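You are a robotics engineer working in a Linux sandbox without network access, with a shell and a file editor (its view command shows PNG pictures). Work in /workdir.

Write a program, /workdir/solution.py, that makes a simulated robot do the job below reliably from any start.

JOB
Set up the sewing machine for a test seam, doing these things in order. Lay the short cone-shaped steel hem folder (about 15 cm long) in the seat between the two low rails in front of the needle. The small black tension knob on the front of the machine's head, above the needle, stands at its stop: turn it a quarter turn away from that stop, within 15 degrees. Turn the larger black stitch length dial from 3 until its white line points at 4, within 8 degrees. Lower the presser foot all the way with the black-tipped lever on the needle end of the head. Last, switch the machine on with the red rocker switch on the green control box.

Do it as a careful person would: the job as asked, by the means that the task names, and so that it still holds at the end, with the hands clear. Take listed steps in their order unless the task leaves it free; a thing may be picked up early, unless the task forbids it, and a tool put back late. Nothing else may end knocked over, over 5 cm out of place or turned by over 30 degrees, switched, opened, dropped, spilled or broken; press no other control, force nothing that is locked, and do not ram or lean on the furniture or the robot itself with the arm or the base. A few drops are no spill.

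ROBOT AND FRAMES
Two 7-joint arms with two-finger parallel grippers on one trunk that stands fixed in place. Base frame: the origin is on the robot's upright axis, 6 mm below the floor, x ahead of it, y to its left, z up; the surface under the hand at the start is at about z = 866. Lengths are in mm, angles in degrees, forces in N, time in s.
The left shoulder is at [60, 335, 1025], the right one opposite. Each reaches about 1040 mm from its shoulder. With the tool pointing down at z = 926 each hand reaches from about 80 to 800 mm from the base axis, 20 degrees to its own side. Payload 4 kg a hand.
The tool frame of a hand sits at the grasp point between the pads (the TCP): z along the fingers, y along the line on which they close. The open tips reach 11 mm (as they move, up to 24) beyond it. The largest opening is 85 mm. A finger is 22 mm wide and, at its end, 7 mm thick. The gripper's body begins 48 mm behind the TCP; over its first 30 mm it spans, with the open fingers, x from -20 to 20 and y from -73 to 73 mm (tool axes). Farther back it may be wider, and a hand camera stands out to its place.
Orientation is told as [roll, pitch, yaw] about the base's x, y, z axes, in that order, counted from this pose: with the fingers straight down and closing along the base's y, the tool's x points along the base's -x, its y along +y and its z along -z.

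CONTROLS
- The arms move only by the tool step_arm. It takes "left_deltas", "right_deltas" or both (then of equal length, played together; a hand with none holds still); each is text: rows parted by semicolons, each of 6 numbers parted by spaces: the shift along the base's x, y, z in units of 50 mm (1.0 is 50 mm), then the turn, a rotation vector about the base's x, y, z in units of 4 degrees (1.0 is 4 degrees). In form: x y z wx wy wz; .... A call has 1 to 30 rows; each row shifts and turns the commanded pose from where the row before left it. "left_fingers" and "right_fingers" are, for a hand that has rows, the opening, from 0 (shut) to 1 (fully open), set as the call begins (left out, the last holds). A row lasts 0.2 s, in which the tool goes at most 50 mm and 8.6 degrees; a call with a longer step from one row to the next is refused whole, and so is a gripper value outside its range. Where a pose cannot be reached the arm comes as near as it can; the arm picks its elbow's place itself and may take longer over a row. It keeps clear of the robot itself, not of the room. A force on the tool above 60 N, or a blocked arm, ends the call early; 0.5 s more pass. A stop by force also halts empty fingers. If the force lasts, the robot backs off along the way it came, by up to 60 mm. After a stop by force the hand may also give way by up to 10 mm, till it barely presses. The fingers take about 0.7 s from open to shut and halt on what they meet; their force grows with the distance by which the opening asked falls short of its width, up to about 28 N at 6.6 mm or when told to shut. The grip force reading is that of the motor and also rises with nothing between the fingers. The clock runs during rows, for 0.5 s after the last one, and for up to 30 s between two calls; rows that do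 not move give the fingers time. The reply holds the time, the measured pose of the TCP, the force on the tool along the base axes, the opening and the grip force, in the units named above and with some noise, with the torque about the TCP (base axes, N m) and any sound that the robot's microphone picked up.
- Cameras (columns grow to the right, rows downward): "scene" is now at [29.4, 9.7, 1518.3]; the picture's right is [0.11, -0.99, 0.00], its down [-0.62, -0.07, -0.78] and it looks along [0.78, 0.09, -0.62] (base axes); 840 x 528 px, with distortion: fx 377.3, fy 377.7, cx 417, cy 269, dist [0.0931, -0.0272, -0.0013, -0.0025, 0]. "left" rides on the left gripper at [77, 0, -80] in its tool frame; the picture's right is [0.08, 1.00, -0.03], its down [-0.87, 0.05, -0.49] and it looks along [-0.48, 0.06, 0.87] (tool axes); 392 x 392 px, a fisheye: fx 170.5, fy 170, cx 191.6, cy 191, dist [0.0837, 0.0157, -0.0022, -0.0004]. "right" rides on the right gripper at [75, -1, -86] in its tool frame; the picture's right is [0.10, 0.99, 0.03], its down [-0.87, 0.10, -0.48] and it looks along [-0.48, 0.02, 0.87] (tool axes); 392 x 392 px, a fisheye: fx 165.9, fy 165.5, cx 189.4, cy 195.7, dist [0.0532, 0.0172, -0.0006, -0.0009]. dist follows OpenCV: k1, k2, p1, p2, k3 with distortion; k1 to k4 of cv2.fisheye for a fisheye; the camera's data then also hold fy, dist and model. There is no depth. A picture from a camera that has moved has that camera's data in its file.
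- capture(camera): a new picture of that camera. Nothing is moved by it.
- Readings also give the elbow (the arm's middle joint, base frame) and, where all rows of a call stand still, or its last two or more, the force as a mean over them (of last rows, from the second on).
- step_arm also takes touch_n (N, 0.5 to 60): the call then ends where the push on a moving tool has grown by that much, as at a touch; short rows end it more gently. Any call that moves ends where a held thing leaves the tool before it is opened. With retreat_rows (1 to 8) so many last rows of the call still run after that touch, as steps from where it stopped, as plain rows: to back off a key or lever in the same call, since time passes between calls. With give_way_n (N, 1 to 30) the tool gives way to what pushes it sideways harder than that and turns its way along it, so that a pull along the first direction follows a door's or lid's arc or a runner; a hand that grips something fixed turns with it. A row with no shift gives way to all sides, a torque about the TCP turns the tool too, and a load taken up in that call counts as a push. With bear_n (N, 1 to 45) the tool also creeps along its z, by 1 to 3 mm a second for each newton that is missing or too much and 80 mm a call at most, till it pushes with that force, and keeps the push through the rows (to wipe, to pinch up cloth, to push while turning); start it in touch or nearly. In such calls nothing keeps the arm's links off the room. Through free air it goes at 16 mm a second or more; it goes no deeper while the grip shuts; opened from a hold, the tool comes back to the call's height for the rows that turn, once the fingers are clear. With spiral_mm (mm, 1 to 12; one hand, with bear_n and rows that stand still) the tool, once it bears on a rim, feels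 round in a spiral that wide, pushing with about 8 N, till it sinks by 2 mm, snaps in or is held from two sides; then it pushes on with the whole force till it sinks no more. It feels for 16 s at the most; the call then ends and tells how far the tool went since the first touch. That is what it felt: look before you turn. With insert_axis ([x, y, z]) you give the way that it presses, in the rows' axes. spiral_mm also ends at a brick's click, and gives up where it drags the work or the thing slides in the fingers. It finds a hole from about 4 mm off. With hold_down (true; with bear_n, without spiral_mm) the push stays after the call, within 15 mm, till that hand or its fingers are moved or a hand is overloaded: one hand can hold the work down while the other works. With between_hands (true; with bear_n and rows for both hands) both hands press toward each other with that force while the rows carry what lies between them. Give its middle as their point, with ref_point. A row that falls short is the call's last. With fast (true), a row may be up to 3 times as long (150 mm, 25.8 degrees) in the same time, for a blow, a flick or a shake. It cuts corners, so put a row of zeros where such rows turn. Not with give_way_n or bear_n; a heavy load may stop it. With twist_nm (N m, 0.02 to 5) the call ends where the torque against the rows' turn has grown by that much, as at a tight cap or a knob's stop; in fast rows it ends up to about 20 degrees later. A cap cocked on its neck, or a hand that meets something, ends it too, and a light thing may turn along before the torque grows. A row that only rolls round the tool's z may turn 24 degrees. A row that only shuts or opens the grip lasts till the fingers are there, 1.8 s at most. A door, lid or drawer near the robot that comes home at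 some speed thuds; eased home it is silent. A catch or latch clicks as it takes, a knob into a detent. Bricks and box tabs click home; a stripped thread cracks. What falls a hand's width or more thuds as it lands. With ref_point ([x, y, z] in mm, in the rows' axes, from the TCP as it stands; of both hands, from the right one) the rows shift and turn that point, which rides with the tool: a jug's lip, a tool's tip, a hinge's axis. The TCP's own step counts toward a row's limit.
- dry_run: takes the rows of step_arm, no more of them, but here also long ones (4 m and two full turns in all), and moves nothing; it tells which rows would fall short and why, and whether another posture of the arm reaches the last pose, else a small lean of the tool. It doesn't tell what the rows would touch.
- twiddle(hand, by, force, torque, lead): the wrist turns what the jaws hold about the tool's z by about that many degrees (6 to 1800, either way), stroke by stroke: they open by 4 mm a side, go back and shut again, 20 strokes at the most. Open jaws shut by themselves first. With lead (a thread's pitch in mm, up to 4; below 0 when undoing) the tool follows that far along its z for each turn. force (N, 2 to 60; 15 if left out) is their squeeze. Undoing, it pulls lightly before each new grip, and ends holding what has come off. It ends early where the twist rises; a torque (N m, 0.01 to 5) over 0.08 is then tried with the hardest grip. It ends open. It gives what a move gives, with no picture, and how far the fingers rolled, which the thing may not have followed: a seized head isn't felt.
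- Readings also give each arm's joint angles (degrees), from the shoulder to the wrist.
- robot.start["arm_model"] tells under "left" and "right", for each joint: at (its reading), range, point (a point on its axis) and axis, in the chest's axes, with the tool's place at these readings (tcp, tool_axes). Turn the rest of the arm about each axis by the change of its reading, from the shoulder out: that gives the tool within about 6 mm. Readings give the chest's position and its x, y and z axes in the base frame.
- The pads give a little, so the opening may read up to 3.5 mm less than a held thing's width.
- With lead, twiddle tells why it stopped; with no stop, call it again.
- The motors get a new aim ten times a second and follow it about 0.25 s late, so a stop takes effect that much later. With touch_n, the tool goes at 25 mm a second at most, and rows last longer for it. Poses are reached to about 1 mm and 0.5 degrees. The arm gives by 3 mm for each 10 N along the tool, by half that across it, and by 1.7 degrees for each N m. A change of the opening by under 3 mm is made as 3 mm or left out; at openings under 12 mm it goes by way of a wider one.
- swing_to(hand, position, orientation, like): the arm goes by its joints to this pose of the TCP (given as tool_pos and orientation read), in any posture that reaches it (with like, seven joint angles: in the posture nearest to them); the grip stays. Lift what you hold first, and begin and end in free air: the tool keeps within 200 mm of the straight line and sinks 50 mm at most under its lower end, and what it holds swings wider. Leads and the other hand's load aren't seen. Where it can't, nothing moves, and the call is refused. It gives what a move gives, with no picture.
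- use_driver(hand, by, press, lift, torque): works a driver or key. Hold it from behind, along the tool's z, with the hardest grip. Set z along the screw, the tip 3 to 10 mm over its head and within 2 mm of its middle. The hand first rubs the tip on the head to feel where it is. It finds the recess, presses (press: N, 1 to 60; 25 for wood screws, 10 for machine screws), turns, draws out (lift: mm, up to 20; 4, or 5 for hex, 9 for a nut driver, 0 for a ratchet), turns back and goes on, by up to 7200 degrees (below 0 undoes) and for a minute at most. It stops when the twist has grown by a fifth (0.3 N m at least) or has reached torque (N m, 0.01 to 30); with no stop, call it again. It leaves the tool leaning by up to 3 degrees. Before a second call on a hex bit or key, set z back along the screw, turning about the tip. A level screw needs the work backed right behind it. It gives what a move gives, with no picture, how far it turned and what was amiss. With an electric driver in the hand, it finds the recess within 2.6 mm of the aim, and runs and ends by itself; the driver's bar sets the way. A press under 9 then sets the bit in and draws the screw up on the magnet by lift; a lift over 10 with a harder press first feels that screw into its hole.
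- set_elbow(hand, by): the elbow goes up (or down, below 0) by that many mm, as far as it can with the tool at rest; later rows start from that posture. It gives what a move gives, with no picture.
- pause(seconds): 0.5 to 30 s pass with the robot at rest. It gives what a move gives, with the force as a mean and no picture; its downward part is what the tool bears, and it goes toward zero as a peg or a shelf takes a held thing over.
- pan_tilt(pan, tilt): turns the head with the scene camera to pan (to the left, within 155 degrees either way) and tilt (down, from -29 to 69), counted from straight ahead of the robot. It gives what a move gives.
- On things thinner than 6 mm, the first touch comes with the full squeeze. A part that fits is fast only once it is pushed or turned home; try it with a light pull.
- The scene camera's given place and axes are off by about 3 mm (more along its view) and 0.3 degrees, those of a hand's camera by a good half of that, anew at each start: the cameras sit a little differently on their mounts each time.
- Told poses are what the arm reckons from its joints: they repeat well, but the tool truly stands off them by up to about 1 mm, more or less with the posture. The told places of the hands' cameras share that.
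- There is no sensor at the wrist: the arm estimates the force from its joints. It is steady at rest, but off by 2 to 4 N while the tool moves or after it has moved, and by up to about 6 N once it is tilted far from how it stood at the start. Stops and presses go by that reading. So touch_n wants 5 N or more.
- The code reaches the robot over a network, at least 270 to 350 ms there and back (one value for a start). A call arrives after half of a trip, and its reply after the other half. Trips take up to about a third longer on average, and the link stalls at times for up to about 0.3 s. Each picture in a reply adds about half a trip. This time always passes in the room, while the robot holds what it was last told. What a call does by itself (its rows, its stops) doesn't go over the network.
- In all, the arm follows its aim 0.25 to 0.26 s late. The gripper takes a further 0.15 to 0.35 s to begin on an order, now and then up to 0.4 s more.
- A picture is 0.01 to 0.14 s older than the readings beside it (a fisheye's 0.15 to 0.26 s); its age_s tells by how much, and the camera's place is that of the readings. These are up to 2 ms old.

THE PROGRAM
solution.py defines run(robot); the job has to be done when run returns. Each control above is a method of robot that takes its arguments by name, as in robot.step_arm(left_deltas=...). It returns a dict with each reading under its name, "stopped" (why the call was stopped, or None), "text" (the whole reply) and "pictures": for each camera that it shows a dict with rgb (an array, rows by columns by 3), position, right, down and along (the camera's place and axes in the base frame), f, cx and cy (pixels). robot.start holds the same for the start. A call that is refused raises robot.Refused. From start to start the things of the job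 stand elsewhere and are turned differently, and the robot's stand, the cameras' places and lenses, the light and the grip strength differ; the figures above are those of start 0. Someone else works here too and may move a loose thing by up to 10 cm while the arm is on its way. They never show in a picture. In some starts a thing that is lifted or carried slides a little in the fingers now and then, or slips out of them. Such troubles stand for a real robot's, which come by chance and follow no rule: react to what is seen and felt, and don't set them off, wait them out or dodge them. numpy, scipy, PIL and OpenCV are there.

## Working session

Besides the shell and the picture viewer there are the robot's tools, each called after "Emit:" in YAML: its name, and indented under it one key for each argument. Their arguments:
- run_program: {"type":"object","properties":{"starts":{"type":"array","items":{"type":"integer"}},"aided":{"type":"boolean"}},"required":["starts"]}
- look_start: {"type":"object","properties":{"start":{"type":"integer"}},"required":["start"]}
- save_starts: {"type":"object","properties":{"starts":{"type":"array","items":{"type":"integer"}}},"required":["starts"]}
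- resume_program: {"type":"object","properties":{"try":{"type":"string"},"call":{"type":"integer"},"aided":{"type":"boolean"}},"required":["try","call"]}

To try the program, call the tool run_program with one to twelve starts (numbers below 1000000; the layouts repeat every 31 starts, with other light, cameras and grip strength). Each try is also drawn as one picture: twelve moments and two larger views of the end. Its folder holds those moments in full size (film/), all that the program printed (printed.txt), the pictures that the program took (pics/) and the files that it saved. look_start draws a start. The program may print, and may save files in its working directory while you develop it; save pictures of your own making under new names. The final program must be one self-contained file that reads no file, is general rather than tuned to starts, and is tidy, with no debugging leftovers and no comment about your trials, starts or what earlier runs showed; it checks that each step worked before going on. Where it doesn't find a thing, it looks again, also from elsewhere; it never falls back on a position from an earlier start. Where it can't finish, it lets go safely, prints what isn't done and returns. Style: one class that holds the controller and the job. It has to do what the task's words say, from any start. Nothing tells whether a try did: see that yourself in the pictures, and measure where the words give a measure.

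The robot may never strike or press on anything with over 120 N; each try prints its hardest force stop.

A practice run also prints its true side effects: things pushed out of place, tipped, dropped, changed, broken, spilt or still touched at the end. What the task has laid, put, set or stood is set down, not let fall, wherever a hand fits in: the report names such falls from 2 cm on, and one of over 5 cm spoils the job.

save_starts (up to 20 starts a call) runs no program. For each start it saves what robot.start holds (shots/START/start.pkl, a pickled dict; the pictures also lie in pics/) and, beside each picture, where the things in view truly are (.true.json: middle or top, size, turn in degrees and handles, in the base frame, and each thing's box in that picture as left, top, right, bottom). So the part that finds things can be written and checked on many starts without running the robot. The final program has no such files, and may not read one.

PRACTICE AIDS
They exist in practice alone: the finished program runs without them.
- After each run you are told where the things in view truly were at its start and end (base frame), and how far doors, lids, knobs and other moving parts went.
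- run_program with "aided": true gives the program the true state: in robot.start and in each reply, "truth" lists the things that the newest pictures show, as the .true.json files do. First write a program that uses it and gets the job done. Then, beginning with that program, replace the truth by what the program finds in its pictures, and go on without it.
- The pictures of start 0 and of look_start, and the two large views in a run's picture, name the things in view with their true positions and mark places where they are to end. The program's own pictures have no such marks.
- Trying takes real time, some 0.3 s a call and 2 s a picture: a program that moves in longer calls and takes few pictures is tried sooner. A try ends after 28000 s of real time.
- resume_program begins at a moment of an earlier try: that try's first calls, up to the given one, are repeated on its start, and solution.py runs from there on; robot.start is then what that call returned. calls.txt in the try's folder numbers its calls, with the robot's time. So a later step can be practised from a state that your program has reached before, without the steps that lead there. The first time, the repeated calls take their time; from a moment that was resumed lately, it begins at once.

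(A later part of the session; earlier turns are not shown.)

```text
truly, at the end (base frame, mm): short hem folder middle [760.0, 143.0, 851.0], turned 173.0 degrees; folder seat top [763.0, 144.0, 842.0], turned -95.0 degrees; thread tension knob middle [798.0, 133.0, 951.0], turned to 89.6 degrees (shut 0.0, open 180.0); stitch length dial middle [768.0, -94.0, 961.0], turned to 79.5 degrees (shut 0.0, open 120.0); presser foot lever middle [833.0, 200.0, 935.0], turned to -0.0 degrees (shut 0.0, open 60.0); power switch middle [731.0, -222.0, 885.0], turned to 12.0 degrees (shut -12.0, open 12.0); flat screwdriver middle [601.0, -121.0, 855.0], turned -88.0 degrees; sew button middle [726.0, -277.0, 886.0], slid to -0.0 (shut 0.0, open 5.0); handwheel middle [823.0, -205.0, 1015.0], turned to 0.0 degrees (shut 0.0, open 360.0); reverse lever middle [758.0, -78.0, 905.0], turned to -0.0 degrees (shut 0.0, open 22.0); bobbin winder lever middle [832.0, -65.0, 1072.0], turned to 36.0 degrees (shut 36.0, open -14.0); empty bobbin middle [723.0, -371.0, 846.0], turned -97.0 degrees; cut tape length middle [584.0, -437.0, 841.0], its own corners [[625.0, -317.0, 841.0], [565.0, -312.0, 841.0], [544.0, -557.0, 841.0], [603.0, -562.0, 841.0]], 100% lying open; control box cable middle [822.0, -202.0, 846.0]; thread take-up lever middle [810.0, 148.0, 1012.0], turned to 0.0 degrees (shut 0.0, open 56.0); sewing machine cord middle [943.0, -304.0, 845.0]
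truly, parts that move: thread tension knob turns from 0 (shut) to 180 (open) degrees: 0 at the start, 0 to 89.6 on the way, 89.6 at the end; stitch length dial turns from 0 (shut) to 120 (open) degrees: 40 at the start, 40 to 79.5 on the way, 79.5 at the end; presser foot lever turns from 0 (shut) to 60 (open) degrees: 59.4 at the start, -0 to 59.4 on the way, -0 at the end; power switch turns from -12 (shut) to 12 (open) degrees: -12 at the start, -12 to 12 on the way, 12 at the end; sew button slides from 0 (shut) to 5 (open) mm: -0 at the start, -0 to -0 on the way, -0 at the end; reverse lever turns from 0 (shut) to 22 (open) degrees: -0 at the start, -0 to -0 on the way, -0 at the end; handwheel turns from 0 (shut) to 360 (open) degrees: 0 at the start, 0 to 0 on the way, 0 at the end; bobbin winder lever turns from 36 (shut) to -14 (open) degrees: 36 at the start, 36 to 36 on the way, 36 at the end
The machine is set up.

start 1720: the program ran to its end; ended at 253 s after 114 calls; force stops 0; side effects: none; picture: runs/028_start1720/film.png
truly, at the start (base frame, mm): short hem folder middle [415.0, -149.0, 865.0], turned -86.0 degrees; folder seat top [751.0, -59.0, 857.0], turned -97.0 degrees; thread tension knob middle [787.0, -71.0, 969.0], turned to 0.0 degrees (shut 0.0, open 180.0); stitch length dial middle [750.0, -303.0, 978.0], turned to 40.0 degrees (shut 0.0, open 120.0); presser foot lever middle [828.0, -4.0, 1002.0], turned to 59.3 degrees (shut 0.0, open 60.0); power switch middle [707.0, -433.0, 901.0], turned to -12.0 degrees (shut -12.0, open 12.0); flat screwdriver middle [455.0, -354.0, 871.0], turned -108.0 degrees
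truly, at the end (base frame, mm): short hem folder middle [752.0, -59.0, 867.0], turned 174.0 degrees; folder seat top [751.0, -59.0, 857.0], turned -97.0 degrees; thread tension knob middle [787.0, -71.0, 969.0], turned to 89.4 degrees (shut 0.0, open 180.0); stitch length dial middle [750.0, -303.0, 978.0], turned to 79.0 degrees (shut 0.0, open 120.0); presser foot lever middle [825.0, -4.0, 952.0], turned to -0.0 degrees (shut 0.0, open 60.0); power switch middle [708.0, -433.0, 901.0], turned to 12.0 degrees (shut -12.0, open 12.0); lid middle [561.0, -560.0, 981.0], turned -30.0 degrees; oil bottle middle [561.0, -560.0, 921.0], turned -30.0 degrees; flat screwdriver middle [455.0, -354.0, 871.0], turned -108.0 degrees; sew button middle [701.0, -488.0, 902.0], slid to -0.0 (shut 0.0, open 5.0); handwheel middle [803.0, -417.0, 1034.0], turned to 0.0 degrees (shut 0.0, open 360.0); reverse lever middle [739.0, -287.0, 921.0], turned to -0.0 degrees (shut 0.0, open 22.0); bobbin winder lever middle [816.0, -275.0, 1093.0], turned to 36.0 degrees (shut 36.0, open -14.0); cut tape length middle [552.0, -649.0, 856.0], its own corners [[597.0, -527.0, 856.0], [536.0, -520.0, 856.0], [507.0, -770.0, 856.0], [568.0, -777.0, 856.0]], 100% lying open; control box cable middle [802.0, -415.0, 861.0]; empty bobbin middle [780.0, -637.0, 861.0], turned -79.0 degrees
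truly, parts that move: thread tension knob turns from 0 (shut) to 180 (open) degrees: 0 at the start, 0 to 89.4 on the way, 89.4 at the end; stitch length dial turns from 0 (shut) to 120 (open) degrees: 40 at the start, 40 to 79 on the way, 79 at the end; presser foot lever turns from 0 (shut) to 60 (open) degrees: 59.3 at the start, -0 to 59.3 on the way, -0 at the end; power switch turns from -12 (shut) to 12 (open) degrees: -12 at the start, -12 to 12 on the way, 12 at the end; bobbin winder lever turns from 36 (shut) to -14 (open) degrees: 36 at the start, 36 to 36 on the way, 36 at the end; reverse lever turns from 0 (shut) to 22 (open) degrees: -0 at the start, -0 to -0 on the way, -0 at the end; presser foot slides from 0 (shut) to 14 (open) mm: 11.4 at the start, -0 to 11.4 on the way, -0 at the end; bobbin slide plate slides from 0 (shut) to 79 (open) mm: 0 at the start, 0 to 0 on the way, 0 at the end
The machine is set up.

start 1752: the program ran to its end; ended at 264 s after 116 calls; force stops 0; side effects: none; picture: runs/028_start1752/film.png
truly, at the start (base frame, mm): short hem folder middle [390.0, -72.0, 937.0], turned 79.0 degrees; folder seat top [726.0, 80.0, 929.0], turned -94.0 degrees; thread tension knob middle [765.0, 69.0, 1048.0], turned to 0.0 degrees (shut 0.0, open 180.0); stitch length dial middle [736.0, -182.0, 1059.0], turned to 40.0 degrees (shut 0.0, open 120.0); presser foot lever middle [806.0, 142.0, 1084.0], turned to 60.0 degrees (shut 0.0, open 60.0); power switch middle [697.0, -324.0, 976.0], turned to -12.0 degrees (shut -12.0, open 12.0); flat screwdriver middle [528.0, -280.0, 943.0], turned -38.0 degrees; reverse lever middle [724.0, -165.0, 997.0], turned to -0.0 degrees (shut 0.0, open 22.0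)
truly, at the end (base frame, mm): short hem folder middle [725.0, 81.0, 938.0], turned 177.0 degrees; folder seat top [726.0, 80.0, 929.0], turned -94.0 degrees; thread tension knob middle [765.0, 69.0, 1048.0], turned to 87.8 degrees (shut 0.0, open 180.0); stitch length dial middle [736.0, -182.0, 1059.0], turned to 81.9 degrees (shut 0.0, open 120.0); presser foot lever middle [802.0, 143.0, 1030.0], turned to -0.0 degrees (shut 0.0, open 60.0); power switch middle [698.0, -324.0, 976.0], turned to 12.0 degrees (shut -12.0, open 12.0); lid middle [637.0, -474.0, 1061.0], turned 147.0 degrees; flat screwdriver middle [528.0, -280.0, 943.0], turned -38.0 degrees; sew button middle [693.0, -384.0, 977.0], slid to -0.0 (shut 0.0, open 5.0); oil bottle middle [637.0, -474.0, 996.0], turned 147.0 degrees; handwheel middle [799.0, -303.0, 1118.0], turned to 0.0 degrees (shut 0.0, open 360.0); reverse lever middle [724.0, -165.0, 997.0], turned to -0.0 degrees (shut 0.0, open 22.0); bobbin winder lever middle [806.0, -149.0, 1182.0], turned to 36.0 degrees (shut 36.0, open -14.0); cut tape length middle [540.0, -564.0, 927.0], its own corners [[582.0, -431.0, 927.0], [517.0, -426.0, 927.0], [498.0, -697.0, 927.0], [563.0, -701.0, 927.0]], 100% lying open; control box cable middle [797.0, -300.0, 933.0]; empty bobbin middle [772.0, -453.0, 933.0], turned -129.0 degrees
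truly, parts that move: thread tension knob turns from 0 (shut) to 180 (open) degrees: 0 at the start, 0 to 87.8 on the way, 87.8 at the end; stitch length dial turns from 0 (shut) to 120 (open) degrees: 40 at the start, 40 to 81.9 on the way, 81.9 at the end; presser foot lever turns from 0 (shut) to 60 (open) degrees: 60 at the start, -0 to 60 on the way, -0 at the end; power switch turns from -12 (shut) to 12 (open) degrees: -12 at the start, -12 to 12 on the way, 12 at the end; reverse lever turns from 0 (shut) to 22 (open) degrees: -0 at the start, -0 to -0 on the way, -0 at the end; bobbin winder lever turns from 36 (shut) to -14 (open) degrees: 36 at the start, 36 to 36 on the way, 36 at the end; presser foot slides from 0 (shut) to 15 (open) mm: 12.5 at the start, -0 to 12.5 on the way, -0 at the end; bobbin slide plate slides from 0 (shut) to 85 (open) mm: 0 at the start, 0 to 0 on the way, 0 at the end
The machine is set up.

start 1784: the program ran to its end; ended at 307 s after 129 calls; force stops 0; side effects: none; picture: runs/028_start1784/film.png
truly, at the start (base frame, mm): short hem folder middle [282.0, 174.0, 863.0], turned -14.0 degrees; folder seat top [631.0, 230.0, 856.0], turned -92.0 degrees; thread tension knob middle [668.0, 221.0, 966.0], turned to 0.0 degrees (shut 0.0, open 180.0); stitch length dial middle [648.0, -11.0, 976.0], turned to 40.0 degrees (shut 0.0, open 120.0); presser foot lever middle [704.0, 290.0, 999.0], turned to 59.3 degrees (shut 0.0, open 60.0); power switch middle [615.0, -142.0, 899.0], turned to -12.0 degrees (shut -12.0, open 12.0); canvas test swatch middle [585.0, 491.0, 856.0], its own corners [[489.0, 528.0, 855.0], [489.0, 462.0, 855.0], [681.0, 459.0, 855.0], [681.0, 524.0, 855.0]],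 100% lying open; flat screwdriver middle [506.0, -134.0, 869.0], turned -77.0 degrees; lid middle [550.0, -299.0, 978.0], turned -98.0 degrees; bobbin winder lever middle [711.0, 21.0, 1089.0], turned to 36.0 degrees (shut 36.0, open -14.0); handwheel middle [709.0, -121.0, 1031.0], turned to 0.0 degrees (shut 0.0, open 360.0); reverse lever middle [636.0, 4.0, 919.0], turned to -0.0 degrees (shut 0.0, open 22.0); sew button middle [613.0, -198.0, 900.0], slid to -0.0 (shut 0.0, open 5.0); steel parts dish middle [585.0, 623.0, 874.0], turned -137.0 degrees; oil bottle middle [550.0, -299.0, 918.0], turned -98.0 degrees; presser foot middle [734.0, 237.0, 902.0], slid to 11.3 (shut 0.0, open 13.0)
truly, at the end (base frame, mm): short hem folder middle [631.0, 230.0, 865.0], turned 177.0 degrees; folder seat top [631.0, 230.0, 856.0], turned -92.0 degrees; thread tension knob middle [668.0, 221.0, 966.0], turned to 89.7 degrees (shut 0.0, open 180.0); stitch length dial middle [648.0, -11.0, 976.0], turned to 80.3 degrees (shut 0.0, open 120.0); presser foot lever middle [700.0, 290.0, 950.0], turned to -0.0 degrees (shut 0.0, open 60.0); power switch middle [616.0, -142.0, 899.0], turned to 12.0 degrees (shut -12.0, open 12.0); lid middle [550.0, -299.0, 978.0], turned -98.0 degrees; flat screwdriver middle [506.0, -134.0, 869.0], turned -77.0 degrees; sew button middle [613.0, -198.0, 900.0], slid to -0.0 (shut 0.0, open 5.0); handwheel middle [709.0, -121.0, 1031.0], turned to 0.0 degrees (shut 0.0, open 360.0); oil bottle middle [550.0, -299.0, 918.0], turned -98.0 degrees; reverse lever middle [636.0, 4.0, 919.0], turned to -0.0 degrees (shut 0.0, open 22.0); bobbin winder lever middle [711.0, 21.0, 1089.0], turned to 36.0 degrees (shut 36.0, open -14.0); cut tape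 length middle [477.0, -367.0, 855.0], its own corners [[512.0, -244.0, 855.0], [452.0, -241.0, 855.0], [441.0, -491.0, 855.0], [502.0, -493.0, 855.0]], 100% lying open; control box cable middle [707.0, -118.0, 860.0]; empty bobbin middle [702.0, -272.0, 860.0], turned -113.0 degrees
truly, parts that move: thread tension knob turns from 0 (shut) to 180 (open) degrees: 0 at the start, 0 to 89.8 on the way, 89.7 at the end; stitch length dial turns from 0 (shut) to 120 (open) degrees: 40 at the start, 40 to 80.3 on the way, 80.3 at the end; presser foot lever turns from 0 (shut) to 60 (open) degrees: 59.3 at the start, -0 to 59.3 on the way, -0 at the end; power switch turns from -12 (shut) to 12 (open) degrees: -12 at the start, -12 to 12 on the way, 12 at the end; bobbin winder lever turns from 36 (shut) to -14 (open) degrees: 36 at the start, 36 to 36 on the way, 36 at the end; handwheel turns from 0 (shut) to 360 (open) degrees: 0 at the start, 0 to 0 on the way, 0 at the end; reverse lever turns from 0 (shut) to 22 (open) degrees: -0 at the start, -0 to -0 on the way, -0 at the end; sew button slides from 0 (shut) to 5 (open) mm: -0 at the start, -0 to -0 on the way, -0 at the end
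The machine is set up.

start 1816: the program ran to its end; ended at 280 s after 132 calls; force stops 0; side effects: none; picture: runs/028_start1816/film.png
truly, at the start (base frame, mm): short hem folder middle [487.0, 88.0, 860.0], turned -92.0 degrees; folder seat top [829.0, 104.0, 853.0], turned -96.0 degrees; thread tension knob middle [865.0, 93.0, 965.0], turned to 0.0 degrees (shut 0.0, open 180.0); stitch length dial middle [832.0, -141.0, 975.0], turned to 40.0 degrees (shut 0.0, open 120.0); presser foot lever middle [906.0, 160.0, 998.0], turned to 59.3 degrees (shut 0.0, open 60.0); power switch middle [791.0, -272.0, 897.0], turned to -12.0 degrees (shut -12.0, open 12.0); flat screwdriver middle [558.0, -174.0, 866.0], turned -72.0 degrees
truly, at the end (base frame, mm): short hem folder middle [829.0, 104.0, 862.0], turned 176.0 degrees; folder seat top [829.0, 104.0, 853.0], turned -96.0 degrees; thread tension knob middle [865.0, 93.0, 965.0], turned to 88.6 degrees (shut 0.0, open 180.0); stitch length dial middle [832.0, -141.0, 975.0], turned to 80.4 degrees (shut 0.0, open 120.0); presser foot lever middle [902.0, 161.0, 948.0], turned to -0.0 degrees (shut 0.0, open 60.0); power switch middle [792.0, -272.0, 897.0], turned to 12.0 degrees (shut -12.0, open 12.0); flat screwdriver middle [558.0, -174.0, 866.0], turned -72.0 degrees; sew button middle [786.0, -328.0, 898.0], slid to -0.0 (shut 0.0, open 5.0); handwheel middle [887.0, -255.0, 1030.0], turned to 0.0 degrees (shut 0.0, open 360.0); reverse lever middle [821.0, -125.0, 917.0], turned to -0.0 degrees (shut 0.0, open 22.0); cut tape length middle [638.0, -491.0, 852.0], its own corners [[681.0, -368.0, 852.0], [620.0, -362.0, 852.0], [595.0, -614.0, 852.0], [656.0, -620.0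, 852.0]], 100% lying open; bobbin winder lever middle [898.0, -112.0, 1089.0], turned to 36.0 degrees (shut 36.0, open -14.0); control box cable middle [886.0, -253.0, 857.0]; empty bobbin middle [879.0, -435.0, 857.0], turned -132.0 degrees
truly, parts that move: thread tension knob turns from 0 (shut) to 180 (open) degrees: 0 at the start, 0 to 88.6 on the way, 88.6 at the end; stitch length dial turns from 0 (shut) to 120 (open) degrees: 40 at the start, 40 to 80.4 on the way, 80.4 at the end; presser foot lever turns from 0 (shut) to 60 (open) degrees: 59.3 at the start, -0 to 59.3 on the way, -0 at the end; power switch turns from -12 (shut) to 12 (open) degrees: -12 at the start, -12 to 12 on the way, 12 at the end; bobbin winder lever turns from 36 (shut) to -14 (open) degrees: 36 at the start, 36 to 36 on the way, 36 at the end; reverse lever turns from 0 (shut) to 22 (open) degrees: -0 at the start, -0 to -0 on the way, -0 at the end; presser foot slides from 0 (shut) to 14 (open) mm: 11.5 at the start, 0 to 11.5 on the way, -0 at the end; bobbin slide plate slides from 0 (shut) to 80 (open) mm: 0 at the start, 0 to 0 on the way, 0 at the end
The machine is set up.

start 1848: the program ran to its end; ended at 246 s after 113 calls; force stops 0; side effects: none; picture: runs/028_start1848/film.png
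truly, at the start (base frame, mm): short hem folder middle [428.0, -41.0, 913.0], turned 144.0 degrees; folder seat top [617.0, 16.0, 905.0], turned -91.0 degrees; thread tension knob middle [656.0, 7.0, 1023.0], turned to 0.0 degrees (shut 0.0, open 180.0); stitch length dial middle [640.0, -240.0, 1033.0], turned to 40.0 degrees (shut 0.0, open 120.0); presser foot lever middle [692.0, 81.0, 1057.0], turned to 59.0 degrees (shut 0.0, open 60.0); power switch middle [608.0, -381.0, 951.0], turned to -12.0 degrees (shut -12.0, open 12.0); flat screwdriver middle [538.0, -235.0, 919.0], turned -126.0 degrees; reverse lever middle [627.0, -224.0, 972.0], turned to -0.0 degrees (shut 0.0, open 22.0); bobbin winder lever middle [707.0, -204.0, 1153.0], turned to 36.0 degrees (shut 36.0, open -14.0); canvas test swatch middle [561.0, 293.0, 905.0], its own corners [[457.0, 329.0, 904.0], [459.0, 259.0, 904.0], [664.0, 260.0, 905.0], [662.0, 330.0, 904.0]], 100% lying open; handwheel middle [708.0, -355.0, 1091.0], turned to 0.0 degrees (shut 0.0, open 360.0); lid middle [726.0, 262.0, 1035.0], turned 105.0 degrees
truly, at the end (base frame, mm): short hem folder middle [619.0, 15.0, 915.0], turned 178.0 degrees; folder seat top [617.0, 16.0, 905.0], turned -91.0 degrees; thread tension knob middle [656.0, 7.0, 1023.0], turned to 88.8 degrees (shut 0.0, open 180.0); stitch length dial middle [640.0, -240.0, 1033.0], turned to 79.9 degrees (shut 0.0, open 120.0); presser foot lever middle [688.0, 81.0, 1005.0], turned to -0.0 degrees (shut 0.0, open 60.0); power switch middle [609.0, -381.0, 951.0], turned to 12.0 degrees (shut -12.0, open 12.0); sew button middle [608.0, -440.0, 953.0], slid to -0.0 (shut 0.0, open 5.0); handwheel middle [708.0, -355.0, 1091.0], turned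 to 0.0 degrees (shut 0.0, open 360.0); reverse lever middle [627.0, -224.0, 972.0], turned to -0.0 degrees (shut 0.0, open 22.0); flat screwdriver middle [538.0, -235.0, 919.0], turned -126.0 degrees; bobbin winder lever middle [707.0, -204.0, 1153.0], turned to 36.0 degrees (shut 36.0, open -14.0); cut tape length middle [467.0, -623.0, 904.0], its own corners [[502.0, -491.0, 904.0], [438.0, -490.0, 904.0], [433.0, -755.0, 904.0], [497.0, -756.0, 904.0]], 100% lying open; control box cable middle [706.0, -353.0, 909.0]; empty bobbin middle [722.0, -562.0, 909.0], turned -147.0 degrees; steel parts dish middle [586.0, 436.0, 925.0], turned -138.0 degrees
truly, parts that move: thread tension knob turns from 0 (shut) to 180 (open) degrees: 0 at the start, 0 to 88.8 on the way, 88.8 at the end; stitch length dial turns from 0 (shut) to 120 (open) degrees: 40 at the start, 40 to 79.9 on the way, 79.9 at the end; presser foot lever turns from 0 (shut) to 60 (open) degrees: 59 at the start, -0 to 59 on the way, -0 at the end; power switch turns from -12 (shut) to 12 (open) degrees: -12 at the start, -12 to 12 on the way, 12 at the end; reverse lever turns from 0 (shut) to 22 (open) degrees: -0 at the start, -0 to -0 on the way, -0 at the end; bobbin winder lever turns from 36 (shut) to -14 (open) degrees: 36 at the start, 36 to 36 on the way, 36 at the end; handwheel turns from 0 (shut) to 360 (open) degrees: 0 at the start, 0 to 0 on the way, 0 at the end; sew button slides from 0 (shut) to 5 (open) mm: -0 at the start, -0 to -0 on the way, -0 at the end
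The machine is set up.

start 1880: the program ran to its end; ended at 257 s after 114 calls; force stops 0; side effects: none; picture: runs/028_start1880/film.png
truly, at the start (base frame, mm): short hem folder middle [552.0, -37.0, 865.0], turned 13.0 degrees; folder seat top [831.0, -25.0, 857.0], turned -94.0 degrees; thread tension knob middle [868.0, -35.0, 970.0], turned to 0.0 degrees (shut 0.0, open 180.0); stitch length dial middle [840.0, -272.0, 980.0], turned to 40.0 degrees (shut 0.0, open 120.0); presser foot lever middle [907.0, 34.0, 1003.0], turned to 59.2 degrees (shut 0.0, open 60.0); flat screwdriver middle [606.0, -245.0, 870.0], turned -101.0 degrees
truly, at the end (base frame, mm): short hem folder middle [831.0, -23.0, 866.0], turned 175.0 degrees; folder seat top [831.0, -25.0, 857.0], turned -94.0 degrees; thread tension knob middle [868.0, -35.0, 970.0], turned to 89.7 degrees (shut 0.0, open 180.0); stitch length dial middle [840.0, -272.0, 980.0], turned to 77.4 degrees (shut 0.0, open 120.0); presser foot lever middle [903.0, 34.0, 953.0], turned to -0.0 degrees (shut 0.0, open 60.0); power switch middle [803.0, -405.0, 901.0], turned to 12.0 degrees (shut -12.0, open 12.0); flat screwdriver middle [606.0, -245.0, 870.0], turned -101.0 degrees; sew button middle [798.0, -461.0, 902.0], slid to -0.0 (shut 0.0, open 5.0); handwheel middle [898.0, -385.0, 1036.0], turned to 0.0 degrees (shut 0.0, open 360.0); reverse lever middle [829.0, -255.0, 922.0], turned to -0.0 degrees (shut 0.0, open 22.0); cut tape length middle [654.0, -630.0, 856.0], its own corners [[694.0, -505.0, 856.0], [632.0, -500.0, 856.0], [613.0, -755.0, 856.0], [675.0, -759.0, 856.0]], 100% lying open; bobbin winder lever middle [906.0, -241.0, 1095.0], turned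 to 36.0 degrees (shut 36.0, open -14.0); control box cable middle [897.0, -383.0, 861.0]; empty bobbin middle [873.0, -543.0, 861.0], turned -95.0 degrees
truly, parts that move: thread tension knob turns from 0 (shut) to 180 (open) degrees: 0 at the start, 0 to 89.7 on the way, 89.7 at the end; stitch length dial turns from 0 (shut) to 120 (open) degrees: 40 at the start, 40 to 77.5 on the way, 77.4 at the end; presser foot lever turns from 0 (shut) to 60 (open) degrees: 59.2 at the start, -0 to 59.2 on the way, -0 at the end; power switch turns from -12 (shut) to 12 (open) degrees: -12 at the start, -12 to 12 on the way, 12 at the end; bobbin winder lever turns from 36 (shut) to -14 (open) degrees: 36 at the start, 36 to 36 on the way, 36 at the end; reverse lever turns from 0 (shut) to 22 (open) degrees: -0 at the start, -0 to -0 on the way, -0 at the end; presser foot slides from 0 (shut) to 14 (open) mm: 11.6 at the start, -0 to 11.6 on the way, -0 at the end; bobbin slide plate slides from 0 (shut) to 81 (open) mm: 0 at the start, 0 to 0 on the way, 0 at the end
The machine is set up.

start 1912: the program ran to its end; ended at 253 s after 116 calls; force stops 0; side effects: none; picture: runs/028_start1912/film.png
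truly, at the start (base frame, mm): short hem folder middle [399.0, 142.0, 866.0], turned -75.0 degrees; folder seat top [750.0, 191.0, 858.0], turned -86.0 degrees; thread tension knob middle [788.0, 186.0, 971.0], turned to 0.0 degrees (shut 0.0, open 180.0); stitch length dial middle [794.0, -50.0, 980.0], turned to 40.0 degrees (shut 0.0, open 120.0); presser foot lever middle [817.0, 260.0, 1004.0], turned to 60.0 degrees (shut 0.0, open 60.0); power switch middle [776.0, -187.0, 903.0], turned to -12.0 degrees (shut -12.0, open 12.0); lid middle [678.0, -290.0, 983.0], turned -90.0 degrees
truly, at the end (base frame, mm): short hem folder middle [750.0, 193.0, 867.0], turned -175.0 degrees; folder seat top [750.0, 191.0, 858.0], turned -86.0 degrees; thread tension knob middle [788.0, 186.0, 971.0], turned to 88.3 degrees (shut 0.0, open 180.0); stitch length dial middle [794.0, -50.0, 980.0], turned to 81.0 degrees (shut 0.0, open 120.0); presser foot lever middle [813.0, 260.0, 954.0], turned to -0.0 degrees (shut 0.0, open 60.0); power switch middle [777.0, -187.0, 903.0], turned to 12.0 degrees (shut -12.0, open 12.0); lid middle [678.0, -290.0, 983.0], turned -90.0 degrees; oil bottle middle [677.0, -292.0, 922.0], turned -90.0 degrees; sew button middle [780.0, -243.0, 904.0], slid to -0.0 (shut 0.0, open 5.0); handwheel middle [868.0, -154.0, 1036.0], turned to 0.0 degrees (shut 0.0, open 360.0); flat screwdriver middle [672.0, -75.0, 872.0], turned -75.0 degrees; reverse lever middle [781.0, -36.0, 923.0], turned to -0.0 degrees (shut 0.0, open 22.0); bobbin winder lever middle [854.0, -10.0, 1095.0], turned to 36.0 degrees (shut 36.0, open -14.0); empty bobbin middle [780.0, -329.0, 862.0], turned -119.0 degrees; cut tape length middle [662.0, -430.0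, 857.0], its own corners [[684.0, -301.0, 857.0], [623.0, -305.0, 857.0], [640.0, -559.0, 857.0], [702.0, -554.0, 857.0]], 100% lying open; control box cable middle [866.0, -152.0, 862.0]
truly, parts that move: thread tension knob turns from 0 (shut) to 180 (open) degrees: 0 at the start, 0 to 88.3 on the way, 88.3 at the end; stitch length dial turns from 0 (shut) to 120 (open) degrees: 40 at the start, 40 to 81 on the way, 81 at the end; presser foot lever turns from 0 (shut) to 60 (open) degrees: 60 at the start, -0 to 60 on the way, -0 at the end; power switch turns from -12 (shut) to 12 (open) degrees: -12 at the start, -12 to 12 on the way, 12 at the end; bobbin winder lever turns from 36 (shut) to -14 (open) degrees: 36 at the start, 36 to 36 on the way, 36 at the end; reverse lever turns from 0 (shut) to 22 (open) degrees: -0 at the start, -0 to -0 on the way, -0 at the end; presser foot slides from 0 (shut) to 14 (open) mm: 11.7 at the start, 0 to 11.7 on the way, -0 at the end; bobbin slide plate slides from 0 (shut) to 80 (open) mm: 0 at the start, 0 to 0 on the way, 0 at the end
The machine is set up.

start 1944: the program ran to its end; ended at 305 s after 120 calls; force stops 0; side effects: none; picture: runs/028_start1944/film.png
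truly, at the start (base frame, mm): short hem folder middle [651.0, -70.0, 878.0], turned 23.0 degrees; folder seat top [899.0, 85.0, 870.0], turned -85.0 degrees; thread tension knob middle [937.0, 81.0, 983.0], turned to 0.0 degrees (shut 0.0, open 180.0); stitch length dial middle [947.0, -156.0, 992.0], turned to 40.0 degrees (shut 0.0, open 120.0); presser foot lever middle [965.0, 156.0, 1016.0], turned to 59.2 degrees (shut 0.0, open 60.0); power switch middle [931.0, -294.0, 914.0], turned to -12.0 degrees (shut -12.0, open 12.0); lid middle [726.0, 238.0, 994.0], turned -29.0 degrees; oil bottle middle [726.0, 238.0, 934.0], turned -29.0 degrees; flat screwdriver middle [719.0, -277.0, 883.0], turned -48.0 degrees
truly, at the end (base frame, mm): short hem folder middle [899.0, 87.0, 879.0], turned -175.0 degrees; folder seat top [899.0, 85.0, 870.0], turned -85.0 degrees; thread tension knob middle [937.0, 81.0, 983.0], turned to 88.4 degrees (shut 0.0, open 180.0); stitch length dial middle [947.0, -156.0, 992.0], turned to 80.8 degrees (shut 0.0, open 120.0); presser foot lever middle [961.0, 155.0, 966.0], turned to -0.0 degrees (shut 0.0, open 60.0); power switch middle [932.0, -294.0, 914.0], turned to 12.0 degrees (shut -12.0, open 12.0); flat screwdriver middle [719.0, -277.0, 883.0], turned -48.0 degrees; sew button middle [937.0, -350.0, 915.0], slid to -0.0 (shut 0.0, open 5.0); cut tape length middle [821.0, -539.0, 869.0], its own corners [[841.0, -410.0, 869.0], [779.0, -415.0, 869.0], [801.0, -669.0, 869.0], [863.0, -664.0, 869.0]], 100% lying open; reverse lever middle [934.0, -142.0, 935.0], turned to -0.0 degrees (shut 0.0, open 22.0); handwheel middle [1023.0, -259.0, 1048.0], turned to 0.0 degrees (shut 0.0, open 360.0); bobbin winder lever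 middle [1007.0, -115.0, 1108.0], turned to 36.0 degrees (shut 36.0, open -14.0)
truly, parts that move: thread tension knob turns from 0 (shut) to 180 (open) degrees: 0 at the start, 0 to 88.4 on the way, 88.4 at the end; stitch length dial turns from 0 (shut) to 120 (open) degrees: 40 at the start, 40 to 80.8 on the way, 80.8 at the end; presser foot lever turns from 0 (shut) to 60 (open) degrees: 59.2 at the start, -0 to 59.2 on the way, -0 at the end; power switch turns from -12 (shut) to 12 (open) degrees: -12 at the start, -12 to 12 on the way, 12 at the end; reverse lever turns from 0 (shut) to 22 (open) degrees: -0 at the start, -0 to -0 on the way, -0 at the end; bobbin winder lever turns from 36 (shut) to -14 (open) degrees: 36 at the start, 36 to 36 on the way, 36 at the end; presser foot slides from 0 (shut) to 14 (open) mm: 11.6 at the start, -0 to 11.6 on the way, -0 at the end; bobbin slide plate slides from 0 (shut) to 80 (open) mm: 0 at the start, 0 to 0 on the way, 0 at the end
The machine is set up.
```

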